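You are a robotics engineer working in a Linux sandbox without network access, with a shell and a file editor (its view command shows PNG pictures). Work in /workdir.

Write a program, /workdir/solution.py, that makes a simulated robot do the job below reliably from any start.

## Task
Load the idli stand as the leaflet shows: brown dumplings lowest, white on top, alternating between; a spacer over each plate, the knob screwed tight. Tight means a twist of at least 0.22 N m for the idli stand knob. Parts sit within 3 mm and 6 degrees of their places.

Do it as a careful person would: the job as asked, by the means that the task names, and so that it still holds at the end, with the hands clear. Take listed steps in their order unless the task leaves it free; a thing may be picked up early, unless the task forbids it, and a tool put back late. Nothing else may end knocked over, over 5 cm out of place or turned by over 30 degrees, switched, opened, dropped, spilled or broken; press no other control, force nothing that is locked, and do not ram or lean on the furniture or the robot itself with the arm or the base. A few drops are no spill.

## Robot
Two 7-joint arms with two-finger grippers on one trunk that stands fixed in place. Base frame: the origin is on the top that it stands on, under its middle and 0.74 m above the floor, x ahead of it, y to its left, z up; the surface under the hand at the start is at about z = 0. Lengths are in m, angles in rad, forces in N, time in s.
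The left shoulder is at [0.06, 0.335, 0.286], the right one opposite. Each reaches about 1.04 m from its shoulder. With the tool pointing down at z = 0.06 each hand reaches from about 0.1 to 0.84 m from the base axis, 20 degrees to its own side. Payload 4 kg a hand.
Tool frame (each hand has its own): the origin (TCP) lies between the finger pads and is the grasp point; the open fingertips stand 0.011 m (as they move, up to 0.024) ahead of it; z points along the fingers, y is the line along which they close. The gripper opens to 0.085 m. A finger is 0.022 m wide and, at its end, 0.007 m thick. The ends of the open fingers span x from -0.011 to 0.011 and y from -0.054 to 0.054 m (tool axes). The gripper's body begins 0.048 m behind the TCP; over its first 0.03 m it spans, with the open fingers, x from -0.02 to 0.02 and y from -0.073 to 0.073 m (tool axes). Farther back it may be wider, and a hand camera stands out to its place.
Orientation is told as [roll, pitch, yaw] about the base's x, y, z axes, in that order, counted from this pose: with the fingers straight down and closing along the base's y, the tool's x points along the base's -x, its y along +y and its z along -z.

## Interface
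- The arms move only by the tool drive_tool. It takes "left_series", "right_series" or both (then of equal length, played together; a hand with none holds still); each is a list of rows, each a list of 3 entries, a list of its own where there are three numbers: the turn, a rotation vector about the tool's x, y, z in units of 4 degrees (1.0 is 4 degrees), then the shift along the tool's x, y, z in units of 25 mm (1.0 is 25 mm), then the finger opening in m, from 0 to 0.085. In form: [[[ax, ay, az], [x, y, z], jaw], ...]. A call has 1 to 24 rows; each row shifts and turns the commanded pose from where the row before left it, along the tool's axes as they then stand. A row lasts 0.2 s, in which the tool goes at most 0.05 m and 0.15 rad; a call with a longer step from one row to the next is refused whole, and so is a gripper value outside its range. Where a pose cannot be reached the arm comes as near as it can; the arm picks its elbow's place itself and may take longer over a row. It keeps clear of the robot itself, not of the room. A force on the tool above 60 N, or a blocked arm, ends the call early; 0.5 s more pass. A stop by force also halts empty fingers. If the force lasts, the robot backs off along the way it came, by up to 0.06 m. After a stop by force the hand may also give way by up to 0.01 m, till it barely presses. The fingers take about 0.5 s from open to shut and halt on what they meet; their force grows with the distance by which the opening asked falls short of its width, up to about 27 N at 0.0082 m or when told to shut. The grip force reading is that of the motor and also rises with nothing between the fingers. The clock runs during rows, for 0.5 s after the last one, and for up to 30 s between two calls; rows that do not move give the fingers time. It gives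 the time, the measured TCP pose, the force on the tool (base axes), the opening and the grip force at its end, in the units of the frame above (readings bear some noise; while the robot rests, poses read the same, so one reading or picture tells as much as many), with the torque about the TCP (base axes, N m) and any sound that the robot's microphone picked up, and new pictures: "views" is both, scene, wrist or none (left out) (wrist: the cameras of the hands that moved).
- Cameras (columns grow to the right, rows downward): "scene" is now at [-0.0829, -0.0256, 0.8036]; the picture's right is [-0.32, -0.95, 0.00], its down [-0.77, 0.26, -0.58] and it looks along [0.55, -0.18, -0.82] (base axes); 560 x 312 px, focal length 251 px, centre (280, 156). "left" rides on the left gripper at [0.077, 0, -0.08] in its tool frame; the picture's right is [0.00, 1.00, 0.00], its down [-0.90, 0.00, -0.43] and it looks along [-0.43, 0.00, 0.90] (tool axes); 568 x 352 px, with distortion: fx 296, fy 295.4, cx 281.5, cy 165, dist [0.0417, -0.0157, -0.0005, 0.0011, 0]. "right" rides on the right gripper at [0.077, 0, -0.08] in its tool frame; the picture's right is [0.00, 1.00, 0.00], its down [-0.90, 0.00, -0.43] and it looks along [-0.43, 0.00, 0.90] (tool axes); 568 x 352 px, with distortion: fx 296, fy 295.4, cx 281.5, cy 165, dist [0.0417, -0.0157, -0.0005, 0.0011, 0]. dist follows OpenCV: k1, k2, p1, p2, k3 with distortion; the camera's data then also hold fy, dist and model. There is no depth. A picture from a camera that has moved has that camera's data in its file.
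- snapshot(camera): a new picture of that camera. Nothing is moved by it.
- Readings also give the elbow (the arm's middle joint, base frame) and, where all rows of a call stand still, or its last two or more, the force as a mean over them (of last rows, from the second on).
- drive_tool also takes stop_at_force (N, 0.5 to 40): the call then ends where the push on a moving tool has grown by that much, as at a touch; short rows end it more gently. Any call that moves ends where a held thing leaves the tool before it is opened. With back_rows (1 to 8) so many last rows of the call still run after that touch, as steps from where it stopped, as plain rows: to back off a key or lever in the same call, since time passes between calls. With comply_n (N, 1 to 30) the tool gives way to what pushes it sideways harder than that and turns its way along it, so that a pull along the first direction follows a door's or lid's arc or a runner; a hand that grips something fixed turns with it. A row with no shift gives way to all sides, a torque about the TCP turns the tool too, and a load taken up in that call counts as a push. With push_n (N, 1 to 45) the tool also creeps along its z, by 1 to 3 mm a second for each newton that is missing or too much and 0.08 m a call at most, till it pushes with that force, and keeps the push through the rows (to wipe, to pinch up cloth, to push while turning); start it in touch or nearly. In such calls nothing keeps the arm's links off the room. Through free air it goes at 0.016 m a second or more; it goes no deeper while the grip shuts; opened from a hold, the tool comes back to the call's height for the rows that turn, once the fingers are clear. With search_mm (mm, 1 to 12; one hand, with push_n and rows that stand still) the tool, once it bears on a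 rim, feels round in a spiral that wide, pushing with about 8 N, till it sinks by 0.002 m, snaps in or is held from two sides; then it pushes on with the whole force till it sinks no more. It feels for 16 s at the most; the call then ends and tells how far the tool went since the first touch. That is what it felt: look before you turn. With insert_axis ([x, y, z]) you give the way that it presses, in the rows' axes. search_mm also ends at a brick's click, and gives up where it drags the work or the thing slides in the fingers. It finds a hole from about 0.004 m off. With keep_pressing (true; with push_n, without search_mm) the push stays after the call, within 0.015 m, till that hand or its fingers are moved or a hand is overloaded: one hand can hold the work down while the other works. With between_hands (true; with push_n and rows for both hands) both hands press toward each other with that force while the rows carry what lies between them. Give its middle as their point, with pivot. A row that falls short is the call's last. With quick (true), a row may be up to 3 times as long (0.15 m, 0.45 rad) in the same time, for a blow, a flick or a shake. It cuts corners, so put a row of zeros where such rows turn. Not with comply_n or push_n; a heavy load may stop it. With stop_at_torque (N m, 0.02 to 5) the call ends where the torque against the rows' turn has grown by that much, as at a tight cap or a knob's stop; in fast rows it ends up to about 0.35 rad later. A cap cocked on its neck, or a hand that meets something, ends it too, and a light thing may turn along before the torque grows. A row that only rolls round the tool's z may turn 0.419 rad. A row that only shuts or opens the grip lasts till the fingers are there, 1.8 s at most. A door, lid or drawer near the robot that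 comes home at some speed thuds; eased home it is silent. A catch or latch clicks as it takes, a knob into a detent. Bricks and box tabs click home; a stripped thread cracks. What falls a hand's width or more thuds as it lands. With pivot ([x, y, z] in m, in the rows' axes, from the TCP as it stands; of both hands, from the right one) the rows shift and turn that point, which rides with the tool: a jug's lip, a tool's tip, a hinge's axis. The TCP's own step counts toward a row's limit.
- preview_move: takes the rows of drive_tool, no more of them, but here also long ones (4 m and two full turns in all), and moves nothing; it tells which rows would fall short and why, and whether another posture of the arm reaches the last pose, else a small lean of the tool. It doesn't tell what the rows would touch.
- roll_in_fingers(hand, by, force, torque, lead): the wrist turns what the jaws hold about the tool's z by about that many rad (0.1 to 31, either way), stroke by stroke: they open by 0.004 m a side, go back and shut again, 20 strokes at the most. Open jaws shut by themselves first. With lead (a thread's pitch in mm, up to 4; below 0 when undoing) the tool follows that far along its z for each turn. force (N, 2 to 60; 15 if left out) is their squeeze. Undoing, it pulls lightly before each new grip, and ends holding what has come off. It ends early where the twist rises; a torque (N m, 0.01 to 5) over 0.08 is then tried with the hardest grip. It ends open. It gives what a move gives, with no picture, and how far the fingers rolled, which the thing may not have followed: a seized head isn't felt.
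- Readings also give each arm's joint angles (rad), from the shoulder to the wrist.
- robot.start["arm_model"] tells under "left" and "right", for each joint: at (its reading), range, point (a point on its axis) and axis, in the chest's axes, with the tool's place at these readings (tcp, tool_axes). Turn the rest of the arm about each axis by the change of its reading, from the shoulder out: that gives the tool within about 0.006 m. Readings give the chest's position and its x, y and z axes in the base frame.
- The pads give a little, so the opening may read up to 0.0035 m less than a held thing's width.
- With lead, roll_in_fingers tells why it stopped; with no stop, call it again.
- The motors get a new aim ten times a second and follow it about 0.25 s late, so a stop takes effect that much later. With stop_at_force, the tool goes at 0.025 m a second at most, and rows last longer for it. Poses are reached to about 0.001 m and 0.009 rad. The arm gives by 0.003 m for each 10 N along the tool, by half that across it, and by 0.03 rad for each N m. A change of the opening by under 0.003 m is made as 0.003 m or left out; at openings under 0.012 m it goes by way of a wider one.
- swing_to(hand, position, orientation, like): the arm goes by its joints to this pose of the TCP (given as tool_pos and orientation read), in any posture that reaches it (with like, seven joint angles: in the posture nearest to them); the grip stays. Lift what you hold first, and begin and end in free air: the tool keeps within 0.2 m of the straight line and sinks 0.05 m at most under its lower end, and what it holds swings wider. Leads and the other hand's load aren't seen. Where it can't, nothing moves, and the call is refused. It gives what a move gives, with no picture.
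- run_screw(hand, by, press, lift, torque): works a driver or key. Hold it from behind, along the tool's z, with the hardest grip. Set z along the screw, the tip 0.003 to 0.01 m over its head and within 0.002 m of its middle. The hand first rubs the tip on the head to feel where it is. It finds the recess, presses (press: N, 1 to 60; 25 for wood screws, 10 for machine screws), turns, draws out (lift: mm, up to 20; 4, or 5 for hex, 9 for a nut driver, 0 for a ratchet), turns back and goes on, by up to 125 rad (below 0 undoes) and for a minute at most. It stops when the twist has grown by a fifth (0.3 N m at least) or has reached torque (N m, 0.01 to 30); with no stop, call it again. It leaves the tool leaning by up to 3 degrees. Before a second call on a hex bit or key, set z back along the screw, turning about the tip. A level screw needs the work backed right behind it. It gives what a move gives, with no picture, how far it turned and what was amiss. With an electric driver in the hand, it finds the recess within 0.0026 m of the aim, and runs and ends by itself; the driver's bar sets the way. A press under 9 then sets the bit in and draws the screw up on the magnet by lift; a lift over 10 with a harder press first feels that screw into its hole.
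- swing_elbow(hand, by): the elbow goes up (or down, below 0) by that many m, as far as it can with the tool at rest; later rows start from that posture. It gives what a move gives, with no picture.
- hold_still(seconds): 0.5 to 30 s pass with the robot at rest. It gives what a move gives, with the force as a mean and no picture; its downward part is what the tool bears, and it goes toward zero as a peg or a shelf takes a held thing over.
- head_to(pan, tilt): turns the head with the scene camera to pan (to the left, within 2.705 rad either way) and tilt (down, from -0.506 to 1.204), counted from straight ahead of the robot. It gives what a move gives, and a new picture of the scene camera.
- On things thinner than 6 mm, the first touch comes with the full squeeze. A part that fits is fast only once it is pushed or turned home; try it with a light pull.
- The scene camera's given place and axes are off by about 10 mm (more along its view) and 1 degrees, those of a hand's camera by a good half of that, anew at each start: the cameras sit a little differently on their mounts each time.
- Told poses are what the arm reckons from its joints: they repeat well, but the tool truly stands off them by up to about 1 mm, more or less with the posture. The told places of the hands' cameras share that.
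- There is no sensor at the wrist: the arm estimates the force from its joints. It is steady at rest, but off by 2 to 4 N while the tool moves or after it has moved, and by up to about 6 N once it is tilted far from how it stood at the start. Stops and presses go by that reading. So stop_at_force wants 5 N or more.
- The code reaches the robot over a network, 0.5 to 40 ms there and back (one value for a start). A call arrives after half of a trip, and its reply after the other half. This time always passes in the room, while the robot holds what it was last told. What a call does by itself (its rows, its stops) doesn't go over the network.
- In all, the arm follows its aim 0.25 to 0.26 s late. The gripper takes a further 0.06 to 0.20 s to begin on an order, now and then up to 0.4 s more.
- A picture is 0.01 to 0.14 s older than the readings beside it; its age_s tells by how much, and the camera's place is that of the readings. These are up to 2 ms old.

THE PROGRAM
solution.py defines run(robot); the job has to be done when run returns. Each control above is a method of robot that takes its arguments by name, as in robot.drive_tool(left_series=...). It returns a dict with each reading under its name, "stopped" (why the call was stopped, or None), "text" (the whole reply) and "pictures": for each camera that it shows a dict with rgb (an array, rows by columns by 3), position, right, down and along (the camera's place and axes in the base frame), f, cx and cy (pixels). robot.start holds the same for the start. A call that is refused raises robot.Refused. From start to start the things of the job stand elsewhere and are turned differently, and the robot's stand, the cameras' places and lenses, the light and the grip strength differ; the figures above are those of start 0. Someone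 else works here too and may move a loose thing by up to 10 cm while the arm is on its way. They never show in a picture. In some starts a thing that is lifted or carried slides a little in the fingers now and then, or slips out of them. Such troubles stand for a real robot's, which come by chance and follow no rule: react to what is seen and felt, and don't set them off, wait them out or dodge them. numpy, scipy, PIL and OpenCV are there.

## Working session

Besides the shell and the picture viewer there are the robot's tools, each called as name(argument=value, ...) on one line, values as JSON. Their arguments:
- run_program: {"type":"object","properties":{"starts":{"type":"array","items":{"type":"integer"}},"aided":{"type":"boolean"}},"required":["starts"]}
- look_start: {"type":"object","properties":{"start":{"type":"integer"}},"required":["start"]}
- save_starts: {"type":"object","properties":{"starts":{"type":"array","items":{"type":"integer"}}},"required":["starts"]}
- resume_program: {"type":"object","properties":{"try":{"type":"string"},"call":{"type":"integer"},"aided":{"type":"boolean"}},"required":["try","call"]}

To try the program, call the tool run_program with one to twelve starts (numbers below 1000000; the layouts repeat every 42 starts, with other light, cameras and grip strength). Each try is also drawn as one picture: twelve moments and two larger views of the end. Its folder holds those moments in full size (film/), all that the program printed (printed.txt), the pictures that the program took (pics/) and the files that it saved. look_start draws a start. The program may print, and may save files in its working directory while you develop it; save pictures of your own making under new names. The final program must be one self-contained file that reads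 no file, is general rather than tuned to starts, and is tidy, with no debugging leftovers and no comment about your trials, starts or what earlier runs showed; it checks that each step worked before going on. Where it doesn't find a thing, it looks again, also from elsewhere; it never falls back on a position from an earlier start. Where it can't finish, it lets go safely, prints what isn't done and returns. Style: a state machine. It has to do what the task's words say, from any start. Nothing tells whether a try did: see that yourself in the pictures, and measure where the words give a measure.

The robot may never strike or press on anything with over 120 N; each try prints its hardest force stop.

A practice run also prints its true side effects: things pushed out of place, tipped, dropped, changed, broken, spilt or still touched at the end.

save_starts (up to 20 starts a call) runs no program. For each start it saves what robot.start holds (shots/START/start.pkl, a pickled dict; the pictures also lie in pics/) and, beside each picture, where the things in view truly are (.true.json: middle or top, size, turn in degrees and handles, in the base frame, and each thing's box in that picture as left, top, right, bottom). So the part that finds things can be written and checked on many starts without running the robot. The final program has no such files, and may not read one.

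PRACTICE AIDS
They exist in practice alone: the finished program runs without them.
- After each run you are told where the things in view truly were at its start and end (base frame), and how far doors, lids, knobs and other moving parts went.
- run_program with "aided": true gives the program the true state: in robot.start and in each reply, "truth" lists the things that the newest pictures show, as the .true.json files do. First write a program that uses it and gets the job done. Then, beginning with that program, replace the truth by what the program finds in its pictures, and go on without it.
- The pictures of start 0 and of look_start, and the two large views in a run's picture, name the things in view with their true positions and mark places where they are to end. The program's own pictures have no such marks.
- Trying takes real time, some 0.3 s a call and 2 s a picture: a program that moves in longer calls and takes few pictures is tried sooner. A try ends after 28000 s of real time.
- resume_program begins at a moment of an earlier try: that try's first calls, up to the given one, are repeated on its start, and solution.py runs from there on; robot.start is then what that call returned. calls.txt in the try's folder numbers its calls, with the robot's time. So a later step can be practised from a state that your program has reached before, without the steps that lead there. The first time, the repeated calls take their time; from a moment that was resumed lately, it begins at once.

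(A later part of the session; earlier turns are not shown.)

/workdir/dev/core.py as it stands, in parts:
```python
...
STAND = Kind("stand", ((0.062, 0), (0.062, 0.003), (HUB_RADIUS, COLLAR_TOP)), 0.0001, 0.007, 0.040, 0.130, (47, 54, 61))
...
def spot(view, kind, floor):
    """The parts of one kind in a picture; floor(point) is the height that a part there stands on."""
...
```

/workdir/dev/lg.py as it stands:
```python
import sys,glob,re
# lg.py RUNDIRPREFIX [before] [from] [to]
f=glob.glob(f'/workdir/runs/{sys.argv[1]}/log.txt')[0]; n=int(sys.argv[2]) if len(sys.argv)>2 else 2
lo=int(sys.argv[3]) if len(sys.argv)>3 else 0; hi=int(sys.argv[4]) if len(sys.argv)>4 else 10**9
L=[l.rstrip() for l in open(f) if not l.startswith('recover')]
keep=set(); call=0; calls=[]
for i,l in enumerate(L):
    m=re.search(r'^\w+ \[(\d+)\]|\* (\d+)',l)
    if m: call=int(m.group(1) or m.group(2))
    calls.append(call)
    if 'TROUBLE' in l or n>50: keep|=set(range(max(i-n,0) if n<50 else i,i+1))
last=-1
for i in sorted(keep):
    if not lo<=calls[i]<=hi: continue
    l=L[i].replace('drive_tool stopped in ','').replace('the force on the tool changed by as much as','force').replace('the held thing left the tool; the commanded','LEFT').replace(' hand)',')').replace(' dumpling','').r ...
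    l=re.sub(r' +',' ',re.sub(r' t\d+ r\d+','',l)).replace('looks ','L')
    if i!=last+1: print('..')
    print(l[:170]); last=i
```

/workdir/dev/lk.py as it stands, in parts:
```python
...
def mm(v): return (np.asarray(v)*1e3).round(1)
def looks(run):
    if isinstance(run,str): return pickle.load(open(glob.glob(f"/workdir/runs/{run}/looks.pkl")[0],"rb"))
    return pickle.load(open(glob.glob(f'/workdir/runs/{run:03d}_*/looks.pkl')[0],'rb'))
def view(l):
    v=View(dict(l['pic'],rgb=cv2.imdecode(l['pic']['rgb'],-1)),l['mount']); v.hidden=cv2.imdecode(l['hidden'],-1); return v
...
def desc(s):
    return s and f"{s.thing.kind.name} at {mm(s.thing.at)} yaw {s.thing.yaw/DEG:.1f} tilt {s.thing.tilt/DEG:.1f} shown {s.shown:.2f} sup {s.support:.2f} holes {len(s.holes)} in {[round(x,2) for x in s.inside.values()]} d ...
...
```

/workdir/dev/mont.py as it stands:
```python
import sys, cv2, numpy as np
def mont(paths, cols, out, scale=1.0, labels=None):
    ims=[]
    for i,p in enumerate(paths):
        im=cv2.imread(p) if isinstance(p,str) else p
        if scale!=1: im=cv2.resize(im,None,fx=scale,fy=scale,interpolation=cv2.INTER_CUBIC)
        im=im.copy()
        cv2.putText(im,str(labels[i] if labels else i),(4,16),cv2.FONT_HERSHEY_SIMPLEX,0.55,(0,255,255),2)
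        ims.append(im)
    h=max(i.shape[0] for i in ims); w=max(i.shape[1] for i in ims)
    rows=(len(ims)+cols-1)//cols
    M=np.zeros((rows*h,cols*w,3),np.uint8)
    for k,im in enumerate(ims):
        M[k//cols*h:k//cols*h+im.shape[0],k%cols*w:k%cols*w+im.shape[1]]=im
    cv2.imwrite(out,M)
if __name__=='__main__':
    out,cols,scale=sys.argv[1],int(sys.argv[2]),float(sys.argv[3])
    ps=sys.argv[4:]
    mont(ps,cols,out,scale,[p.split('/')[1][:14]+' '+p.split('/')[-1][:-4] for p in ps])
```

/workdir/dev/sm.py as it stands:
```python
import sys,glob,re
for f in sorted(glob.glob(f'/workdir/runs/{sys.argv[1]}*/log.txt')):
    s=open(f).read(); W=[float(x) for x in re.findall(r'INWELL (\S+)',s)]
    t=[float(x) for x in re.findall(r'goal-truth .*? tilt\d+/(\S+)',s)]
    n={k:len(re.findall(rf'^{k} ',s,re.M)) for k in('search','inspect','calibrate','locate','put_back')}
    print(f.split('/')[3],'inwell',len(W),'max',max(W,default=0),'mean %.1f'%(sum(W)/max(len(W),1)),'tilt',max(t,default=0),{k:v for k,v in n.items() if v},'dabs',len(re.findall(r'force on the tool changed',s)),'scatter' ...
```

run_program(starts=[84,85,86,87,88,89,90,91,92,93,94,95], aided=true)

```text
start 84: the program ran to its end; ended at 2144 s after 1170 calls; force stops 0; side effects: none; picture: runs/061_start84/film.png
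truly, at the start (base frame, m): idli stand foot middle [0.545, -0.067, 0.081], turned 88.0 degrees; idli plate middle [0.756, 0.053, 0.013], turned -174.0 degrees; brass spacer middle [0.355, 0.172, 0.009], turned -137.0 degrees; ragi dumpling middle [0.377, -0.033, 0.021], turned -177.0 degrees; ragi dumpling middle [0.313, -0.104, 0.021], turned -140.0 degrees; ragi dumpling middle [0.248, -0.176, 0.021], turned -103.0 degrees; ragi dumpling middle [0.174, -0.043, 0.021], turned -66.0 degrees; idli plate middle [0.763, -0.164, 0.013], turned -167.0 degrees; brass spacer middle [0.411, 0.104, 0.009], turned 79.0 degrees; ragi dumpling middle [0.384, -0.169, 0.021], turned -29.0 degrees; rice dumpling middle [0.309, -0.036, 0.021], turned 8.0 degrees; ragi dumpling middle [0.245, -0.108, 0.021], turned 45.0 degrees; rice dumpling middle [0.18, -0.179, 0.021], turned 82.0 degrees; idli plate middle [1.014, -0.105, 0.013], turned 60.0 degrees; brass spacer middle [0.567, 0.205, 0.009], turned -15.0 degrees; rice dumpling middle [0.381, -0.101, 0.021], turned 119.0 degrees
truly, at the end (base frame, m): idli stand foot middle [0.544, -0.068, 0.081], turned 90.0 degrees; idli plate middle [0.543, -0.068, 0.079], turned -132.0 degrees; brass spacer middle [0.543, -0.068, 0.145], turned 176.0 degrees; idli plate middle [0.543, -0.068, 0.035], turned -176.0 degrees; rice dumpling middle [0.588, -0.065, 0.084], turned 80.0 degrees; rice dumpling middle [0.572, -0.033, 0.128], turned 141.0 degrees; idli plate middle [0.543, -0.068, 0.123], turned 5.0 degrees; rice dumpling middle [0.497, -0.072, 0.084], turned 136.0 degrees; rice dumpling middle [0.508, -0.039, 0.128], turned -111.0 degrees; rice dumpling middle [0.514, -0.103, 0.128], turned -177.0 degrees; rice dumpling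 middle [0.578, -0.097, 0.128], turned -16.0 degrees; idli stand knob middle [0.544, -0.068, 0.169], turned 131.0 degrees; leaflet middle [0.526, -0.367, 0.133], turned -178.0 degrees
PICK: the spacer slipped
CARRY: the right arm's swing was stopped (stopped (right hand): the held thing left the tool; the commanded pose is now the measured one)
PICK: the spacer slipped
CARRY: the right arm's swing was stopped (stopped (right hand): the held thing left the tool; the commanded pose is now the measured one)
SET_DOWN: the brown dumpling slipped
SET_DOWN: the brown dumpling slipped
CARRY: the brown dumpling slipped
CHECK: brown dumpling of tier 1 has to be set right
CHECK: plate of tier 2 has to be set right
PICK: the spacer slipped
CARRY: the left arm's swing was stopped (stopped (left hand): the held thing left the tool; the commanded pose is now the measured one)
PICK: the white dumpling is not where it was
CARRY: the white dumpling does not sit in the fingers as it did
CHECK: white dumpling of tier 2 is not seen in its place
CARRY: the white dumpling does not sit in the fingers as it did
CHECK: white dumpling of tier 2 is not seen in its place
PICK: the white dumpling slipped
The idli stand is loaded and its knob is tight.
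tilted [('spacer', [543.0, -68.0, 136.0], 180)]
done 19 troubles 17 real 1682

start 85: the program ran to its end; ended at 1167 s after 632 calls; force stops 0; side effects: none; picture: runs/061_start85/film.png
truly, at the start (base frame, m): idli stand foot middle [0.226, 0.198, 0.081], turned 11.0 degrees; idli plate middle [0.218, 0.379, 0.013], turned -80.0 degrees; brass spacer middle [0.409, 0.117, 0.009], turned -147.0 degrees; ragi dumpling middle [0.269, 0.041, 0.021], turned -94.0 degrees; ragi dumpling middle [0.332, -0.031, 0.021], turned -57.0 degrees; ragi dumpling middle [0.395, -0.104, 0.021], turned -20.0 degrees; ragi dumpling middle [0.255, -0.162, 0.021], turned 17.0 degrees; idli plate middle [0.42, 0.38, 0.013], turned -70.0 degrees; brass spacer middle [0.13, -0.044, 0.009], turned 18.0 degrees; ragi dumpling middle [0.405, 0.032, 0.021], turned 54.0 degrees; rice dumpling middle [0.264, -0.027, 0.021], turned 91.0 degrees; ragi dumpling middle [0.327, -0.099, 0.021], turned 128.0 degrees; rice dumpling middle [0.391, -0.172, 0.021], turned 165.0 degrees; idli plate middle [0.24, 0.61, 0.013], turned -124.0 degrees; brass spacer middle [0.382, 0.233, 0.009], turned -159.0 degrees; rice dumpling middle [0.337, 0.037, 0.021], turned -158.0 degrees
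truly, at the end (base frame, m): idli stand foot middle [0.226, 0.198, 0.081], turned 6.0 degrees; idli plate middle [0.227, 0.198, 0.035], turned -104.0 degrees; ragi dumpling middle [0.239, 0.243, 0.084], turned -74.0 degrees; idli plate middle [0.227, 0.198, 0.079], turned -60.0 degrees; brass spacer middle [0.227, 0.198, 0.145], turned 23.0 degrees; rice dumpling middle [0.271, 0.187, 0.084], turned 139.0 degrees; rice dumpling middle [0.267, 0.221, 0.128], turned -160.0 degrees; idli plate middle [0.227, 0.198, 0.123], turned -104.0 degrees; rice dumpling middle [0.188, 0.175, 0.128], turned -126.0 degrees; rice dumpling middle [0.204, 0.237, 0.128], turned -150.0 degrees; rice dumpling middle [0.25, 0.159, 0.128], turned 58.0 degrees; idli stand knob middle [0.226, 0.198, 0.169], turned 88.0 degrees
PICK: the fingers did not shut on the spacer
PICK: the spacer is not where it was
CHECK: brown dumpling of tier 1 has to be set right
CARRY: the brown dumpling does not sit in the fingers as it did
The idli stand is loaded and its knob is tight.
tilted []
done 19 troubles 4 real 1060

start 86: the program ran to its end; ended at 1117 s after 620 calls; force stops 0; side effects: none; picture: runs/061_start86/film.png
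truly, at the start (base frame, m): idli stand foot middle [0.357, 0.129, 0.081], turned -96.0 degrees; idli plate middle [0.266, 0.371, 0.013], turned -88.0 degrees; brass spacer middle [0.214, 0.168, 0.009], turned 59.0 degrees; ragi dumpling middle [0.333, -0.04, 0.021], turned -83.0 degrees; ragi dumpling middle [0.409, -0.098, 0.021], turned -46.0 degrees; ragi dumpling middle [0.485, -0.157, 0.021], turned -9.0 degrees; ragi dumpling middle [0.359, -0.242, 0.021], turned 28.0 degrees; idli plate middle [0.47, 0.33, 0.013], turned -70.0 degrees; brass spacer middle [0.257, 0.049, 0.009], turned -88.0 degrees; ragi dumpling middle [0.468, -0.022, 0.021], turned 65.0 degrees; rice dumpling middle [0.342, -0.107, 0.021], turned 102.0 degrees; ragi dumpling middle [0.418, -0.166, 0.021], turned 139.0 degrees; rice dumpling middle [0.494, -0.224, 0.021], turned 176.0 degrees; idli plate middle [0.295, 0.633, 0.013], turned 159.0 degrees; brass spacer middle [0.15, 0.051, 0.009], turned 4.0 degrees; rice dumpling middle [0.4, -0.031, 0.021], turned -147.0 degrees
truly, at the end (base frame, m): idli plate middle [0.357, 0.132, 0.079], turned -143.0 degrees; idli plate middle [0.357, 0.132, 0.035], turned -98.0 degrees; rice dumpling middle [0.33, 0.169, 0.128], turned -157.0 degrees; rice dumpling middle [0.395, 0.159, 0.128], turned 117.0 degrees; idli plate middle [0.358, 0.132, 0.123], turned 82.0 degrees; rice dumpling middle [0.321, 0.105, 0.128], turned 4.0 degrees; rice dumpling middle [0.386, 0.095, 0.128], turned 95.0 degrees; idli stand knob middle [0.358, 0.132, 0.169], turned 5.0 degrees
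CHECK: white dumpling of tier 2 has to be set right
The idli stand is loaded and its knob is tight.
tilted []
done 19 troubles 1 real 968

start 87: the program ran to its end; ended at 1159 s after 661 calls; force stops 0; side effects: none; picture: runs/061_start87/film.png
truly, at the start (base frame, m): idli stand foot middle [0.271, 0.196, 0.081], turned 176.0 degrees; idli plate middle [0.203, 0.394, 0.013], turned -93.0 degrees; brass spacer middle [0.136, 0.169, 0.009], turned -122.0 degrees; ragi dumpling middle [0.271, -0.004, 0.021], turned -87.0 degrees; ragi dumpling middle [0.343, -0.068, 0.021], turned -50.0 degrees; ragi dumpling middle [0.415, -0.132, 0.021], turned -13.0 degrees; ragi dumpling middle [0.283, -0.208, 0.021], turned 24.0 degrees; idli plate middle [0.42, 0.38, 0.013], turned -70.0 degrees; brass spacer middle [0.117, 0.04, 0.009], turned -86.0 degrees; ragi dumpling middle [0.407, 0.004, 0.021], turned 61.0 degrees; rice dumpling middle [0.275, -0.072, 0.021], turned 98.0 degrees; ragi dumpling middle [0.347, -0.136, 0.021], turned 135.0 degrees; rice dumpling middle [0.419, -0.199, 0.021], turned 172.0 degrees; idli plate middle [0.403, 0.641, 0.013], turned 166.0 degrees; brass spacer middle [0.036, 0.121, 0.009], turned 160.0 degrees; rice dumpling middle [0.339, 0.0, 0.021], turned -151.0 degrees
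truly, at the end (base frame, m): idli stand foot middle [0.271, 0.197, 0.081], turned 177.0 degrees; idli plate middle [0.27, 0.197, 0.035], turned -93.0 degrees; ragi dumpling middle [0.273, 0.243, 0.084], turned -60.0 degrees; ragi dumpling middle [0.268, 0.152, 0.084], turned -64.0 degrees; idli plate middle [0.271, 0.198, 0.079], turned -48.0 degrees; rice dumpling middle [0.316, 0.196, 0.084], turned 18.0 degrees; rice dumpling middle [0.304, 0.227, 0.128], turned 136.0 degrees; idli plate middle [0.27, 0.197, 0.123], turned -93.0 degrees; brass spacer middle [0.27, 0.197, 0.145], turned 120.0 degrees; rice dumpling middle [0.225, 0.2, 0.084], turned -131.0 degrees; rice dumpling middle [0.24, 0.232, 0.128], turned -144.0 degrees; rice dumpling middle [0.237, 0.168, 0.128], turned -106.0 degrees; rice dumpling middle [0.3, 0.164, 0.128], turned 76.0 degrees; idli stand knob middle [0.271, 0.197, 0.169], turned 130.0 degrees
CHECK: white dumpling of tier 3 has to be set right
The idli stand is loaded and its knob is tight.
tilted []
done 19 troubles 1 real 1024

start 88: the program ran to its end; ended at 245 s after 170 calls; force stops 0; side effects: none; picture: runs/061_start88/film.png
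truly, at the start (base frame, m): idli stand foot middle [0.51, 0.181, 0.081], turned -88.0 degrees; idli plate middle [0.787, 0.114, 0.013], turned -48.0 degrees; brass spacer middle [0.505, -0.085, 0.009], turned -104.0 degrees; ragi dumpling middle [0.37, -0.027, 0.021], turned -169.0 degrees; ragi dumpling middle [0.316, -0.107, 0.021], turned -132.0 degrees; ragi dumpling middle [0.262, -0.186, 0.021], turned -95.0 degrees; ragi dumpling middle [0.17, -0.065, 0.021], turned -58.0 degrees; idli plate middle [0.66, -0.135, 0.013], turned -153.0 degrees; brass spacer middle [0.319, 0.109, 0.009], turned -108.0 degrees; ragi dumpling middle [0.396, -0.16, 0.021], turned -21.0 degrees; rice dumpling middle [0.303, -0.04, 0.021], turned 16.0 degrees; ragi dumpling middle [0.25, -0.119, 0.021], turned 53.0 degrees; rice dumpling middle [0.196, -0.199, 0.021], turned 90.0 degrees; idli plate middle [0.902, -0.175, 0.013], turned -4.0 degrees; brass spacer middle [0.418, 0.073, 0.009], turned 87.0 degrees; rice dumpling middle [0.383, -0.094, 0.021], turned 127.0 degrees
truly, at the end (base frame, m): idli stand foot middle [0.51, 0.181, 0.081], turned -88.0 degrees; idli plate middle [0.787, 0.114, 0.013], turned -48.0 degrees; brass spacer middle [0.505, -0.085, 0.009], turned -104.0 degrees; ragi dumpling middle [0.37, -0.027, 0.021], turned -169.0 degrees; ragi dumpling middle [0.316, -0.107, 0.021], turned -132.0 degrees; ragi dumpling middle [0.262, -0.186, 0.021], turned -95.0 degrees; ragi dumpling middle [0.17, -0.065, 0.021], turned -58.0 degrees; idli plate middle [0.66, -0.135, 0.013], turned -153.0 degrees; brass spacer middle [0.319, 0.109, 0.009], turned -108.0 degrees; ragi dumpling middle [0.396, -0.16, 0.021], turned -21.0 degrees; rice dumpling middle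 [0.303, -0.04, 0.021], turned 16.0 degrees; ragi dumpling middle [0.25, -0.119, 0.021], turned 53.0 degrees; rice dumpling middle [0.196, -0.199, 0.021], turned 90.0 degrees; idli plate middle [0.902, -0.175, 0.013], turned -4.0 degrees; brass spacer middle [0.418, 0.073, 0.009], turned 87.0 degrees; rice dumpling middle [0.383, -0.094, 0.021], turned 127.0 degrees
AIM: the stand is not where it was
LOCATE: the stand is not found
LOCATE: the stand is not found
LOCATE: the stand is not found
LOCATE: the stand is not found
LOCATE: the stand is not found
LOCATE: the stand is not found
LOCATE: the stand is not found
LOCATE: the stand is not found
LOCATE: the stand is not found
LOCATE: the stand is not found
LOCATE: the stand is not found
LOCATE: the stand is not found
Not done: plate of tier 1 and the 18 steps after it.
tilted []
done 0 troubles 13 real 252

start 89: the program ran to its end; ended at 1194 s after 666 calls; force stops 0; side effects: none; picture: runs/061_start89/film.png
truly, at the start (base frame, m): idli stand foot middle [0.345, -0.219, 0.081], turned -104.0 degrees; idli plate middle [0.155, -0.108, 0.013], turned -86.0 degrees; brass spacer middle [0.169, -0.236, 0.009], turned -152.0 degrees; ragi dumpling middle [0.234, -0.381, 0.021], turned -92.0 degrees; ragi dumpling middle [0.3, -0.451, 0.021], turned -55.0 degrees; ragi dumpling middle [0.366, -0.521, 0.021], turned -18.0 degrees; ragi dumpling middle [0.228, -0.585, 0.021], turned 19.0 degrees; idli plate middle [0.396, -0.022, 0.013], turned -91.0 degrees; brass spacer middle [0.47, -0.243, 0.009], turned 127.0 degrees; ragi dumpling middle [0.37, -0.385, 0.021], turned 56.0 degrees; rice dumpling middle [0.232, -0.449, 0.021], turned 93.0 degrees; ragi dumpling middle [0.298,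 -0.519, 0.021], turned 130.0 degrees; rice dumpling middle [0.364, -0.589, 0.021], turned 167.0 degrees; idli plate middle [0.407, 0.198, 0.013], turned -174.0 degrees; brass spacer middle [0.238, -0.309, 0.009], turned -56.0 degrees; rice dumpling middle [0.302, -0.383, 0.021], turned -156.0 degrees
truly, at the end (base frame, m): idli stand foot middle [0.347, -0.219, 0.081], turned -107.0 degrees; idli plate middle [0.346, -0.219, 0.035], turned -140.0 degrees; brass spacer middle [0.346, -0.218, 0.145], turned -124.0 degrees; ragi dumpling middle [0.342, -0.264, 0.041], turned -67.0 degrees; ragi dumpling middle [0.375, -0.255, 0.084], turned 106.0 degrees; idli plate middle [0.347, -0.219, 0.079], turned -96.0 degrees; rice dumpling middle [0.3, -0.214, 0.128], turned 101.0 degrees; rice dumpling middle [0.391, -0.224, 0.128], turned -65.0 degrees; idli plate middle [0.346, -0.218, 0.123], turned -140.0 degrees; rice dumpling middle [0.311, -0.249, 0.084], turned -158.0 degrees; rice dumpling middle [0.383, -0.19, 0.084], turned -83.0 degrees; rice dumpling middle [0.341, -0.263, 0.128], turned -104.0 degrees; rice dumpling middle [0.35, -0.174, 0.128], turned 2.0 degrees; idli stand knob middle [0.347, -0.219, 0.169], turned -5.0 degrees; dumpling tray middle [0.299, -0.485, 0.005], turned -92.0 degrees
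CALIBRATE: the plate to measure the camera by is not where it was
CHECK: brown dumpling of tier 2 has to be set right
CHECK: white dumpling of tier 3 has to be set right
The idli stand is loaded and its knob is tight.
tilted []
done 19 troubles 3 real 1079

start 90: the program ran to its end; ended at 1131 s after 607 calls; force stops 0; side effects: none; picture: runs/061_start90/film.png
truly, at the start (base frame, m): idli stand foot middle [0.311, 0.17, 0.081], turned -92.0 degrees; idli plate middle [0.231, 0.348, 0.013], turned -88.0 degrees; brass spacer middle [0.031, 0.141, 0.009], turned 96.0 degrees; ragi dumpling middle [0.277, 0.017, 0.021], turned -99.0 degrees; ragi dumpling middle [0.334, -0.061, 0.021], turned -62.0 degrees; ragi dumpling middle [0.392, -0.138, 0.021], turned -25.0 degrees; ragi dumpling middle [0.247, -0.185, 0.021], turned 12.0 degrees; idli plate middle [0.42, 0.38, 0.013], turned -70.0 degrees; brass spacer middle [0.024, 0.089, 0.009], turned 99.0 degrees; ragi dumpling middle [0.412, -0.004, 0.021], turned 49.0 degrees; rice dumpling middle [0.267, -0.051, 0.021], turned 86.0 degrees; ragi dumpling middle [0.324, -0.128, 0.021], turned 123.0 degrees; rice dumpling middle [0.381, -0.205, 0.021], turned 160.0 degrees; idli plate middle [0.35, 0.62, 0.013], turned -101.0 degrees; brass spacer middle [0.068, 0.236, 0.009], turned -111.0 degrees; rice dumpling middle [0.345, 0.006, 0.021], turned -163.0 degrees
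truly, at the end (base frame, m): idli stand foot middle [0.311, 0.17, 0.081], turned -89.0 degrees; idli plate middle [0.311, 0.171, 0.035], turned -74.0 degrees; ragi dumpling middle [0.323, 0.126, 0.084], turned -74.0 degrees; idli plate middle [0.311, 0.17, 0.079], turned -29.0 degrees; rice dumpling middle [0.355, 0.182, 0.084], turned 157.0 degrees; rice dumpling middle [0.333, 0.21, 0.128], turned -52.0 degrees; idli plate middle [0.311, 0.17, 0.123], turned -165.0 degrees; rice dumpling middle [0.271, 0.192, 0.128], turned -152.0 degrees; rice dumpling middle [0.289, 0.13, 0.128], turned -173.0 degrees; rice dumpling middle [0.35, 0.147, 0.128], turned 88.0 degrees; idli stand knob middle [0.311, 0.17, 0.169], turned 20.0 degrees
The idli stand is loaded and its knob is tight.
tilted []
done 19 troubles 0 real 988

start 91: the program ran to its end; ended at 1207 s after 626 calls; force stops 0; side effects: none; picture: runs/061_start91/film.png
truly, at the start (base frame, m): idli stand foot middle [0.357, 0.189, 0.081], turned -171.0 degrees; idli plate middle [0.225, 0.401, 0.013], turned -89.0 degrees; brass spacer middle [-0.005, 0.121, 0.009], turned 167.0 degrees; ragi dumpling middle [0.256, -0.007, 0.021], turned -84.0 degrees; ragi dumpling middle [0.331, -0.068, 0.021], turned -47.0 degrees; ragi dumpling middle [0.405, -0.129, 0.021], turned -10.0 degrees; ragi dumpling middle [0.276, -0.21, 0.021], turned 27.0 degrees; idli plate middle [0.42, 0.38, 0.013], turned -70.0 degrees; brass spacer middle [0.124, 0.107, 0.009], turned 66.0 degrees; ragi dumpling middle [0.392, 0.007, 0.021], turned 64.0 degrees; rice dumpling middle [0.263, -0.074, 0.021], turned 101.0 degrees; ragi dumpling middle [0.337, -0.135, 0.021], turned 138.0 degrees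; rice dumpling middle [0.411, -0.197, 0.021], turned 175.0 degrees; idli plate middle [0.184, 0.666, 0.013], turned -101.0 degrees; brass spacer middle [0.173, 0.043, 0.009], turned 159.0 degrees; rice dumpling middle [0.324, 0.0, 0.021], turned -148.0 degrees
truly, at the end (base frame, m): idli stand foot middle [0.357, 0.189, 0.081], turned -175.0 degrees; idli plate middle [0.357, 0.189, 0.079], turned -100.0 degrees; brass spacer middle [0.357, 0.189, 0.145], turned 104.0 degrees; ragi dumpling middle [0.383, 0.151, 0.084], turned -95.0 degrees; idli plate middle [0.357, 0.189, 0.035], turned -55.0 degrees; rice dumpling middle [0.308, 0.196, 0.128], turned 2.0 degrees; ragi dumpling middle [0.33, 0.227, 0.084], turned 108.0 degrees; rice dumpling middle [0.41, 0.181, 0.131], turned 112.0 degrees; idli plate middle [0.357, 0.189, 0.123], turned -54.0 degrees; rice dumpling middle [0.394, 0.214, 0.084], turned -56.0 degrees; rice dumpling middle [0.35, 0.14, 0.128], turned 119.0 degrees; rice dumpling middle [0.363, 0.237, 0.128], turned 82.0 degrees; idli stand knob middle [0.357, 0.189, 0.169], turned -158.0 degrees
PICK: the plate slipped
CHECK: brown dumpling of tier 2 has to be set right
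The idli stand is loaded and its knob is tight.
tilted [('white dumpling', [410.0, 181.0, 114.5], 21)]
done 19 troubles 2 real 1100

start 92: the program ran to its end; ended at 1148 s after 589 calls; force stops 0; side effects: none; picture: runs/061_start92/film.png
truly, at the start (base frame, m): idli stand foot middle [0.308, 0.186, 0.081], turned 88.0 degrees; idli plate middle [0.214, 0.41, 0.013], turned -86.0 degrees; ragi dumpling middle [0.288, 0.01, 0.021], turned -92.0 degrees; ragi dumpling middle [0.354, -0.06, 0.021], turned -55.0 degrees; ragi dumpling middle [0.419, -0.131, 0.021], turned -18.0 degrees; ragi dumpling middle [0.281, -0.194, 0.021], turned 19.0 degrees; idli plate middle [0.421, 0.38, 0.013], turned -73.0 degrees; brass spacer middle [0.446, 0.106, 0.009], turned 88.0 degrees; ragi dumpling middle [0.424, 0.005, 0.021], turned 56.0 degrees; rice dumpling middle [0.286, -0.058, 0.021], turned 93.0 degrees; ragi dumpling middle [0.351, -0.128, 0.021], turned 130.0 degrees; rice dumpling middle [0.417, -0.199, 0.021], turned 167.0 degrees; idli plate middle [0.293, 0.678, 0.013], turned -156.0 degrees; rice dumpling middle [0.356, 0.008, 0.021], turned -156.0 degrees; rice dumpling middle [0.422, -0.063, 0.021], turned -119.0 degrees; rice dumpling middle [0.283, -0.126, 0.021], turned -82.0 degrees
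truly, at the end (base frame, m): idli stand foot middle [0.262, 0.183, 0.081], turned 93.0 degrees; idli plate middle [0.262, 0.183, 0.079], turned -34.0 degrees; ragi dumpling middle [0.252, 0.228, 0.084], turned -41.0 degrees; ragi dumpling middle [0.271, 0.137, 0.084], turned -64.0 degrees; idli plate middle [0.262, 0.183, 0.035], turned -78.0 degrees; rice dumpling middle [0.307, 0.191, 0.084], turned 30.0 degrees; rice dumpling middle [0.287, 0.221, 0.128], turned 148.0 degrees; idli plate middle [0.261, 0.183, 0.123], turned -79.0 degrees; brass spacer middle [0.261, 0.183, 0.145], turned -34.0 degrees; rice dumpling middle [0.216, 0.173, 0.084], turned -131.0 degrees; rice dumpling middle [0.223, 0.208, 0.128], turned -142.0 degrees; rice dumpling middle [0.235, 0.144, 0.128], turned -155.0 degrees; rice dumpling middle [0.298, 0.158, 0.128], turned 90.0 degrees; idli stand knob middle [0.262, 0.183, 0.169], turned -139.0 degrees
PICK: the fingers did not shut on the knob
FILL: the white dumpling slipped
The idli stand is loaded and its knob is tight.
tilted []
done 19 troubles 2 real 1078

start 93: the program ran to its end; ended at 1167 s after 613 calls; force stops 0; side effects: none; picture: runs/061_start93/film.png
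truly, at the start (base frame, m): idli stand foot middle [0.332, 0.128, 0.081], turned -93.0 degrees; idli plate middle [0.233, 0.321, 0.013], turned -103.0 degrees; brass spacer middle [0.47, 0.113, 0.009], turned -77.0 degrees; ragi dumpling middle [0.286, -0.043, 0.021], turned -86.0 degrees; ragi dumpling middle [0.359, -0.106, 0.021], turned -49.0 degrees; ragi dumpling middle [0.431, -0.169, 0.021], turned -12.0 degrees; ragi dumpling middle [0.301, -0.246, 0.021], turned 25.0 degrees; idli plate middle [0.437, 0.316, 0.013], turned -85.0 degrees; brass spacer middle [0.434, 0.198, 0.009], turned -18.0 degrees; ragi dumpling middle [0.422, -0.033, 0.021], turned 62.0 degrees; rice dumpling middle [0.291, -0.111, 0.021], turned 99.0 degrees; ragi dumpling middle [0.364, -0.174, 0.021], turned 136.0 degrees; rice dumpling middle [0.436, -0.237, 0.021], turned 173.0 degrees; idli plate middle [0.451, 0.546, 0.013], turned 100.0 degrees; rice dumpling middle [0.354, -0.038, 0.021], turned -150.0 degrees; rice dumpling middle [0.427, -0.101, 0.021], turned -113.0 degrees
truly, at the end (base frame, m): idli stand foot middle [0.333, 0.128, 0.081], turned -92.0 degrees; idli plate middle [0.334, 0.128, 0.079], turned -90.0 degrees; brass spacer middle [0.333, 0.129, 0.101], turned -57.0 degrees; idli plate middle [0.334, 0.128, 0.035], turned -45.0 degrees; brass spacer middle [0.334, 0.128, 0.057], turned 2.0 degrees; rice dumpling middle [0.287, 0.129, 0.128], turned 37.0 degrees; idli plate middle [0.333, 0.128, 0.123], turned 135.0 degrees; brass spacer middle [0.333, 0.129, 0.145], turned -116.0 degrees; rice dumpling middle [0.334, 0.08, 0.128], turned -148.0 degrees; rice dumpling middle [0.332, 0.174, 0.128], turned 114.0 degrees; idli stand knob middle [0.333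, 0.128, 0.169], turned 161.0 degrees
CARRY: the spacer does not sit in the fingers as it did
CARRY: the spacer does not sit in the fingers as it did
The idli stand is loaded and its knob is tight.
tilted []
done 19 troubles 2 real 1105

start 94: the program ran to its end; ended at 1306 s after 533 calls; force stops 0; side effects: none; picture: runs/061_start94/film.png
truly, at the start (base frame, m): idli stand foot middle [0.695, 0.035, 0.081], turned -101.0 degrees; idli plate middle [0.432, 0.165, 0.013], turned 177.0 degrees; brass spacer middle [0.288, 0.043, 0.009], turned 55.0 degrees; ragi dumpling middle [0.369, -0.044, 0.021], turned 180.0 degrees; ragi dumpling middle [0.3, -0.112, 0.021], turned -143.0 degrees; ragi dumpling middle [0.232, -0.18, 0.021], turned -106.0 degrees; ragi dumpling middle [0.165, -0.044, 0.021], turned -69.0 degrees; idli plate middle [0.728, -0.16, 0.013], turned -161.0 degrees; brass spacer middle [0.311, 0.131, 0.009], turned -110.0 degrees; ragi dumpling middle [0.368, -0.18, 0.021], turned -32.0 degrees; rice dumpling middle [0.301, -0.044, 0.021], turned 5.0 degrees; ragi dumpling middle [0.232, -0.112, 0.021], turned 42.0 degrees; rice dumpling middle [0.164, -0.18, 0.021], turned 79.0 degrees; idli plate middle [1.006, -0.195, 0.013], turned -112.0 degrees; brass spacer middle [0.573, 0.081, 0.009], turned -9.0 degrees; rice dumpling middle [0.368, -0.112, 0.021], turned 116.0 degrees
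truly, at the end (base frame, m): idli stand foot middle [0.772, -0.005, 0.081], turned -99.0 degrees; idli plate middle [0.432, 0.165, 0.013], turned 177.0 degrees; brass spacer middle [0.288, 0.043, 0.009], turned 55.0 degrees; ragi dumpling middle [0.369, -0.044, 0.021], turned 180.0 degrees; ragi dumpling middle [0.3, -0.112, 0.021], turned -143.0 degrees; ragi dumpling middle [0.232, -0.18, 0.021], turned -106.0 degrees; ragi dumpling middle [0.165, -0.044, 0.021], turned -69.0 degrees; idli plate middle [0.772, -0.005, 0.035], turned -131.0 degrees; brass spacer middle [0.311, 0.131, 0.009], turned -110.0 degrees; ragi dumpling middle [0.368, -0.18, 0.021], turned -32.0 degrees; rice dumpling middle [0.304, -0.045, 0.021], turned 5.0 degrees; ragi dumpling middle [0.232, -0.112, 0.021], turned 42.0 degrees; rice dumpling middle [0.164, -0.18, 0.021], turned 79.0 degrees; idli plate middle [1.006, -0.195, 0.013], turned -112.0 degrees; brass spacer middle [0.772, -0.005, 0.057], turned 12.0 degrees; rice dumpling middle [0.364, -0.112, 0.021], turned 115.0 degrees
PICK: the way down to the stand has to be planned anew
CARRY: the white dumpling does not sit in the fingers as it did
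Traceback (most recent call last):
  File "solution.py", line 2647, in run
    try: job.run()
         ~~~~~~~^^
  File "solution.py", line 1765, in run
    state = getattr(self, state.name.lower())()
  File "solution.py", line 2608, in g
    if _tm.time()-t0>2700: raise RuntimeError('watchdog')
                           ^^^^^^^^^^^^^^^^^^^^^^^^^^^^^^
RuntimeError: watchdog

tilted []
done 2 troubles 2 real 2769

start 95: the program ran to its end; ended at 1375 s after 799 calls; force stops 0; side effects: none; picture: runs/061_start95/film.png
truly, at the start (base frame, m): idli stand foot middle [0.309, -0.259, 0.081], turned -95.0 degrees; idli plate middle [0.233, -0.067, 0.013], turned -85.0 degrees; brass spacer middle [0.146, -0.266, 0.009], turned 15.0 degrees; ragi dumpling middle [0.318, -0.428, 0.021], turned -84.0 degrees; ragi dumpling middle [0.392, -0.489, 0.021], turned -47.0 degrees; ragi dumpling middle [0.467, -0.549, 0.021], turned -10.0 degrees; ragi dumpling middle [0.339, -0.631, 0.021], turned 27.0 degrees; idli plate middle [0.457, -0.068, 0.013], turned -78.0 degrees; ragi dumpling middle [0.453, -0.414, 0.021], turned 64.0 degrees; rice dumpling middle [0.325, -0.496, 0.021], turned 101.0 degrees; ragi dumpling middle [0.4, -0.556, 0.021], turned 138.0 degrees; rice dumpling middle [0.474, -0.617, 0.021], turned 175.0 degrees; idli plate middle [0.268, 0.2, 0.013], turned 175.0 degrees; brass spacer middle [0.19, -0.247, 0.009], turned 71.0 degrees; rice dumpling middle [0.385, -0.421, 0.021], turned -148.0 degrees; rice dumpling middle [0.46, -0.482, 0.021], turned -111.0 degrees
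truly, at the end (base frame, m): idli stand foot middle [0.31, -0.261, 0.081], turned -96.0 degrees; idli plate middle [0.311, -0.261, 0.035], turned -45.0 degrees; ragi dumpling middle [0.344, -0.227, 0.084], turned 120.0 degrees; ragi dumpling middle [0.277, -0.292, 0.084], turned 175.0 degrees; idli plate middle [0.311, -0.261, 0.079], turned -2.0 degrees; brass spacer middle [0.31, -0.261, 0.145], turned -155.0 degrees; rice dumpling middle [0.341, -0.294, 0.084], turned 120.0 degrees; ragi dumpling middle [0.31, -0.308, 0.04], turned -144.0 degrees; rice dumpling middle [0.356, -0.262, 0.128], turned -155.0 degrees; idli plate middle [0.311, -0.261, 0.123], turned 44.0 degrees; rice dumpling middle [0.311, -0.214, 0.128], turned -95.0 degrees; rice dumpling middle [0.264, -0.26, 0.128], turned -85.0 degrees; rice dumpling middle [0.311, -0.307, 0.128], turned -59.0 degrees; idli stand knob middle [0.31, -0.261, 0.169], turned -45.0 degrees
CHECK: brown dumpling of tier 2 has to be set right
CARRY: the brown dumpling does not sit in the fingers as it did
CHECK: brown dumpling of tier 2 has to be set right
CHECK: plate of tier 3 has to be set right
PICK: swing_to was refused (it found no way there; nothing moved)
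PICK: swing_to was refused (it found no way there; nothing moved)
PICK: swing_to was refused (it found no way there; nothing moved)
PICK: swing_to was refused (it found no way there; nothing moved)
The idli stand is loaded and its knob is tight.
tilted []
done 19 troubles 8 real 1092
```

```bash
cd /workdir/dev; ./py sm.py 061; cut -c1-200 ../runs/061_start88/log.txt | head -16; cat lk.py
```

```text
061_start84 inwell 6 max 1.4 mean 0.7 tilt 180.0 {'search': 11, 'inspect': 20, 'calibrate': 2} dabs 26 scatter ['0.86', '0.58']
061_start85 inwell 13 max 1.9 mean 1.2 tilt 0.0 {'search': 2, 'inspect': 3, 'calibrate': 2} dabs 9 scatter ['0.39', '0.38']
061_start86 inwell 9 max 1.6 mean 0.7 tilt 0.0 {'search': 2, 'calibrate': 2} dabs 11 scatter ['0.37', '0.94']
061_start87 inwell 9 max 2.2 mean 1.1 tilt 0.0 {'search': 2, 'calibrate': 2} dabs 23 scatter ['0.47', '0.34']
061_start88 inwell 0 max 0 mean 0.0 tilt 0 {'search': 1, 'calibrate': 1, 'locate': 12} dabs 1 scatter ['0.32']
061_start89 inwell 9 max 1.9 mean 1.3 tilt 0.0 {'search': 2, 'calibrate': 3} dabs 16 scatter ['0.44', '0.85']
061_start90 inwell 9 max 1.8 mean 1.2 tilt 0.0 {'search': 1, 'calibrate': 2} dabs 21 scatter ['0.36', '0.41']
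061_start91 inwell 9 max 2.2 mean 1.2 tilt 0.0 {'search': 2, 'calibrate': 2} dabs 13 scatter ['0.36', '0.27']
061_start92 inwell 10 max 1.5 mean 1.0 tilt 0.0 {'search': 3, 'inspect': 1, 'calibrate': 2} dabs 13 scatter ['0.24', '0.26']
061_start93 inwell 9 max 2.3 mean 1.1 tilt 0.0 {'search': 2, 'inspect': 1, 'calibrate': 1, 'put_back': 1} dabs 13 scatter ['0.28']
061_start94 inwell 0 max 0 mean 0.0 tilt 0.0 {'search': 3, 'inspect': 16, 'calibrate': 1} dabs 2 scatter ['0.33']
061_start95 inwell 9 max 1.4 mean 0.8 tilt 0.0 {'search': 1, 'calibrate': 2} dabs 30 scatter ['0.46', '0.52']
survey [0] looks 0-1 t24 r28 table [556.4 -66.4   0. ] 178 leaflet [ 397.9 -389.8    0. ] tray [ 288.1 -116.9    0. ] 10
search [11] looks 2-4 t41 r66 lacking [0, 0, 0, 0, 0]
choose [17] looks 5-4 t41 r73 #0 knob right lean 0/0 cost 0.9 from [611.9  11.4   0. ] to [549.9 115.8   0. ] -> CALIBRATE
   mount [0.06, -0.55, -0.44] [-0.9 -3.8 -1.4] scatter 0.32 [12, 12, 12, 12, 12, 12, 12]
calibrate [17] looks 5-12 t99 r121 
choose [41] looks 13-12 t99 r126 #0 knob right lean 0/0 cost 0.9 from [612.9  18.3  -0. ] to [550.4 119.3   0. ] -> PICK
   part err n/a
   hold 0.0352 37.8
   load 14 True before n/a after n/a w 0.0352 37.8
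carry [48] looks 14-14 t115 r135 top err [ 127.9 -260.7    0. ] tilt0/0
     * 53 drive_tool stopped in row 10 (right hand): the force on the tool changed by as much as  [550.4 118.8  30.4] F [-2.1, 1.0, 2.4] Tz 0.06 w 0.0352 37.9
choose [57] looks 16-15 t124 r148 #0 plate right lean 47/47 cost 1.9 from [ 665.  -142.5    0. ] to [637.9 -79.7  22. ] -> AIM
aim [57] looks 16-16 TROUBLE the stand is not where it was []
recover [60] looks 17-16 t143 r156 
choose [63] looks 17-16 t143 r156 #0 plate right lean 47/47 cost 1.9 from [ 665.  -142.5    0. ] to [637.9 -79.7  22. ] -> LOCATE
locate [63] looks 17-19 TROUBLE the stand is not found []
import pickle, sys, glob
sys.path.insert(0,'/workdir/dev')
from core import *
from mont import mont
np.set_printoptions(precision=1,suppress=True,linewidth=200)
KINDS={k.name:k for k in (PLATE,SPACER,KNOB,BROWN,WHITE,STAND)}
TK={'idli stand foot':STAND,'idli plate':PLATE,'brass spacer':SPACER,'ragi dumpling':BROWN,'rice dumpling':WHITE,'idli stand knob':KNOB}
def mm(v): return (np.asarray(v)*1e3).round(1)
def looks(run):
    if isinstance(run,str): return pickle.load(open(glob.glob(f"/workdir/runs/{run}/looks.pkl")[0],"rb"))
    return pickle.load(open(glob.glob(f'/workdir/runs/{run:03d}_*/looks.pkl')[0],'rb'))
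def view(l):
    v=View(dict(l['pic'],rgb=cv2.imdecode(l['pic']['rgb'],-1)),l['mount']); v.hidden=cv2.imdecode(l['hidden'],-1); return v
def things(l): return [Thing(KINDS[n],a,x) for n,a,x,s in l['things']]
def held(l): return l['load'] and Thing(KINDS[l['load'][0]],*l['load'][1:]).carried_to(*l['pose'])
def truth(l):
    out=[]
    for t in l['truth'] or []:
        if t['name'] in TK:
            k=TK[t['name']]; th=Thing(k,at_height(t['centre'],0 if k is STAND else t['centre'][2]-k.height/2),turn(2,np.radians(t['yaw']))); th.raw=t; out.append(th)
    return out
def draw(v,ths,scale=2,col=(255,0,0),img=None,dim=True):
    if img is None:
        img=v.rgb.copy()
        if dim: img[v.hidden>0]=(img[v.hidden>0]*0.75).astype(np.uint8)
        img=cv2.resize(img,None,fx=scale,fy=scale,interpolation=cv2.INTER_CUBIC)
    for t in ths:
        if t is None: continue
        p,n=outline(v,t)
        for q in (v.project(t.place(p))+0.5)*scale-0.5: cv2.circle(img,tuple(np.round(q).astype(int).tolist()),1,col,-1)
        if t.kind is PLATE:
            for q in (v.project(t.place(STEAM_HOLES))+0.5)*scale-0.5: cv2.circle(img,tuple(np.round(q).astype(int).tolist()),5,col,1)
    return img
def show(ls,idx,out='/workdir/dev/m1.png',cols=2,scale=1.4,marks=True):
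    ims=[]
    for i in idx:
        l=ls[i]; v=view(l)
        im=draw(v,(things(l)+[held(l)]) if marks else [],scale,dim=marks)
        cv2.putText(im,f"{i} {l['state']} #{l['done']}",(5,18),0,0.6,(0,0,255),2); ims.append(im)
    while len(ims)%cols: ims.append(np.zeros_like(ims[0]))
    cv2.imwrite(out,np.vstack([np.hstack(ims[i:i+cols]) for i in range(0,len(ims),cols)])[...,::-1])
def desc(s):
    return s and f"{s.thing.kind.name} at {mm(s.thing.at)} yaw {s.thing.yaw/DEG:.1f} tilt {s.thing.tilt/DEG:.1f} shown {s.shown:.2f} sup {s.support:.2f} holes {len(s.holes)} in {[round(x,2) for x in s.inside.values()]} dl {s.contrast('light'):.2f} dw {s.contrast('warmth'):.2f}"
if __name__=='__main__':
    ls=looks(int(sys.argv[1]) if sys.argv[1].isdigit() else sys.argv[1]); idx=[int(a) for a in sys.argv[2:] if a.isdigit()]
    show(ls,idx,cols=min(len(idx),2 if len(idx)<5 else 3),scale=1.4 if len(idx)<5 else 1,marks='raw' not in sys.argv)
```

```bash
cd /workdir/dev; ./py lg.py 061_start94 99 0 260 | cut -c1-150
```

```text
survey [0] L0-1 table [551.3 -60.7 0. ] 178 leaflet [ 531.3 -373.2 0. ] tray [ 262. -114. 0.] 0
search [12] L2-4 lacking [0, 0, 0, 0, 0]
choose [18] L5-4 #0 stand right lean 47/47 cost 0.1 from [691.7 35.7 0. ] to [664. 47.2 0. ] -> CALIBRATE
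 mount [-0.06, 0.23, 0.13] [ 4.3 -1. 7.6] scatter 0.33 [12, 12, 12, 12, 12, 12, 12]
calibrate [18] L5-12
choose [37] L13-12 #0 stand right lean 47/47 cost 0.2 from [691.7 35.7 0. ] to [664. 47.2 0. ] -> PICK
pick [37] L13-13 TROUBLE the way down to the stand has to be planned anew []
choose [42] L14-13 #0 plate right lean 47/47 cost 0.5 from [ 728.2 -159.4 0. ] to [772.3 -5.1 22. ] -> AIM
aim [42] L14-14 top err [0. 0.1 0. ] 
 part err [0.7 0.1 0. ] yaw-0.5 
 hold 0.0213 41.7
 load 17 True before [-0.5 0.1 -0.3] yaw-0.6 after [ 0.4 0.5 -0.7] yaw-0.1 w 0.0213 41.2
carry [52] L16-17 top err [0. 0.1 0. ] 
 * 62 row 20 (right): force [763.1 -2.2 61.3] F [-2.5, -0.6, -1.3] Tz 0.22 w 0.0213 41.7
thread [57] L18-17 plate/spacer [763. -1.8 227.7]
check [65] L18-18 goal-truth [ 0.7 0.1 -0. ] yaw0.1 top [ 0.7 0.1 -0. ] yaw0.1 
choose [66] L19-18 #1 spacer right lean 40/40 cost 1.8 from [573.7 79.5 0. ] to [772.7 -4.9 48. ] -> PICK
 part err [0.4 0.1 0. ] 
 hold 0.0213 41.3
 load 20 True before [-0.3 -0.1 -0.5] after [ 0.1 0.7 -0.5] w 0.0213 42.1
carry [73] L20-20 top err [ 0.7 0.4 -0. ] yaw0.2 
 * 79 row 16 (right): force [765.2 -2.7 76.5] F [-2.1, -1.4, -0.8] Tz 0.24 w 0.0213 41.7
thread [76] L21-20 plate/spacer [765.5 -3.2 216. ]
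check [82] L21-21 goal-truth [0.8 0.4 0. ] top [ 0.8 0.4 -0. ] yaw0.1 
choose [83] L22-21 #2 white right lean 0/0 cost 1.4 from [ 368.9 -112.2 4. ] to [ 368.9 -112.2 4. ] -> PICK
 part err [ 1.2 0. -0.5] 
 * 91 row 8 (right): LEFT [ 369.5 -111.8 34.5] F [-0.4, -0.7, 1.6] Tz 0.2 w 0.0346 0.1
 hold 0.035 0.5
 load 23 True before [ 0.2 0.3 -0.4] after [ 1.1 0.7 -1.1] w 0.035 0.4
carry [95] L23-23 top err [ 0.8 0.4 -0. ] yaw0.1 
choose [102] L25-24 #2 white right lean 0/0 cost 1.4 from [ 369.2 -112. 4. ] to [ 368.5 -111.7 4. ] -> INSPECT
inspect [102] L25-27 brown [369.2 -44.5 16. ] [ 0.2 -0.5 -0.5] 
choose [110] L28-27 #2 white right lean 0/0 cost 1.5 from [ 368.5 -111.7 4. ] to [ 368.5 -111.7 4. ] -> PICK
 part err [ 0.6 0.2 -0.5] 
 hold 0.0346 0.7
 load 29 True before [ 0.6 0.1 -0.5] after [ 1.1 0.4 -0.8] w 0.0346 0.6
carry [121] L29-29 top err [ 0.8 0.4 -0. ] yaw0.1 
choose [128] L31-30 #2 white right lean 0/0 cost 1.5 from [ 368.6 -111.8 4. ] to [ 367.9 -111.5 4. ] -> INSPECT
inspect [128] L31-33 brown [368.8 -44.2 16. ] [-0.2 -0.2 -0.5] 
choose [136] L34-33 #2 white right lean 10/10 cost 1.5 from [301.8 -43.8 4. ] to [301.8 -43.8 4. ] -> PICK
 part err [ 0.2 0.1 -0.5] 
 hold 0.0346 0.5
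 load 35 True before [ 0.1 1. -0.4] after [ 0.7 0.4 -0.5] w 0.0346 1.2
carry [148] L35-35 top err [ 0.8 0.4 -0. ] yaw0.1 
choose [156] L37-36 #2 white right lean 10/10 cost 1.5 from [301.2 -43.9 4. ] to [301.8 -43. 4. ] -> INSPECT
inspect [156] L37-39 brown [368.9 -44.1 16. ] [-0.1 -0.1 -0.5] 
choose [164] L40-39 #2 white right lean 10/10 cost 1.5 from [301.2 -43.9 4. ] to [301.8 -43. 4. ] -> SEARCH
search [164] L40-42 lacking [0, 0, 0, 0, 0]
choose [170] L43-42 #2 white right lean 0/0 cost 1.4 from [ 366.6 -111.5 4. ] to [ 366.6 -111.5 4. ] -> PICK
 part err [ 0.7 0.7 -0.5] 
 * 178 row 7 (right): LEFT [ 367.9 -111.1 34.4] F [-2.0, -0.1, 0.7] Tz 0.13 w 0.0334 0.0
 hold 0.0338 0.7
 load 44 True before [-0.3 0.3 -0.4] after [ 0.5 0.8 -1. ] w 0.0338 0.9
carry [181] L44-44 top err [ 0.8 0.4 -0. ] yaw0.1 
choose [189] L46-45 #2 white right lean 0/0 cost 1.4 from [ 367.7 -111.3 4. ] to [ 366.4 -111.4 4. ] -> INSPECT
inspect [189] L46-48 brown [368.7 -44.1 16. ] [-0.3 -0.1 -0.5] 
choose [197] L49-48 #2 white right lean 10/10 cost 1.5 from [302.3 -43. 4. ] to [302.3 -43. 4. ] -> PICK
 part err [ 0.7 0.3 -0.5] 
 * 207 row 8 (right): LEFT [301.7 -42.3 35.5] F [-1.9, -0.9, 0.2] Tz 0.2 w 0.035 0.1
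 hold 0.0338 0.6
 load 50 True before [ 0.3 0.2 -0.1] after [ 1.2 0. -0. ] w 0.0338 0.6
carry [216] L50-50 top err [ 0.8 0.4 -0. ] yaw0.1 
choose [224] L52-51 #2 white right lean 10/10 cost 1.5 from [301.7 -42.7 4. ] to [302.6 -42.6 4. ] -> INSPECT
inspect [224] L52-54 brown [369.2 -43.7 16. ] [ 0.2 0.3 -0.5] 
choose [232] L55-54 #2 white right lean 10/10 cost 1.5 from [302.6 -42.6 4. ] to [302.6 -42.6 4. ] -> PICK
 part err [ 0.6 0.3 -0.5] 
 hold 0.0338 0.7
 load 56 True before [ 0.1 0.6 -0. ] after [ 0.7 0.3 -0.2] w 0.0338 0.8
carry [242] L56-56 top err [ 0.8 0.4 -0. ] yaw0.1 
choose [250] L58-57 #2 white right lean 10/10 cost 1.5 from [302.6 -42.7 4. ] to [302. -42. 4.] -> INSPECT
inspect [250] L58-60 brown [368.9 -44.1 16. ] [-0.1 -0.1 -0.5] 
choose [258] L61-60 #2 white right lean 10/10 cost 1.5 from [302. -42. 4.] to [302. -42. 4.] -> PICK
 part err [ 1.4 0.9 -0.5] 
 hold 0.0346 1.2
 load 62 True before [-0.5 -0. -0.3] after [ 0.1 -0.3 -0.5] w 0.0346 0.6
```

```bash
cd /workdir/dev; ./py lk.py 061_start88 1 2 3 4; cat > t1.py <<'E'
from lk import *
ls=looks('061_start88')
for i in range(0,17):
    l=ls[i]; print(i,l['state'],[mm(a).tolist() for n,a,x,s in l['things'] if n=='stand'],[desc(s) for s in spot(view(l),STAND,lambda _:0.0)])
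E
./py t1.py
```

```text
0 survey [] []
1 survey [] []
2 search [] []
3 search [] ['stand at [637.9 -79.7   0. ] yaw 1.5 tilt 0.0 shown 0.54 sup 0.88 holes 0 in [4.87, 0.25, 0.09, 0.05] dl 0.72 dw -0.51', 'stand at [511.9 176.5   0. ] yaw -0.1 tilt 0.0 shown 1.00 sup 1.00 holes 0 in [5.11, 0.21, 0.09, 0.02] dl 0.51 dw -0.34']
4 search [[637.9, -79.7, 0.0]] []
5 calibrate [[637.9, -79.7, 0.0]] []
6 calibrate [[637.9, -79.7, 0.0]] []
7 calibrate [[637.9, -79.7, 0.0]] []
8 calibrate [[637.9, -79.7, 0.0]] []
9 calibrate [[637.9, -79.7, 0.0]] []
10 calibrate [[637.9, -79.7, 0.0]] []
11 calibrate [[637.9, -79.7, 0.0]] []
12 calibrate [[637.9, -79.7, 0.0]] []
13 pick [[637.9, -79.7, 0.0]] []
14 carry [[637.9, -79.7, 0.0]] []
15 set_down [[637.9, -79.7, 0.0]] ['stand at [509.9 183.2   0. ] yaw 1.3 tilt 0.0 shown 0.90 sup 0.88 holes 0 in [5.19, 0.19, 0.08, 0.02] dl 0.48 dw -0.23']
16 aim [[637.9, -79.7, 0.0]] ['stand at [508.7 184.7   0. ] yaw -7.1 tilt 0.0 shown 1.00 sup 0.92 holes 0 in [5.14, 0.19, 0.09, 0.02] dl 0.52 dw -0.25']
```

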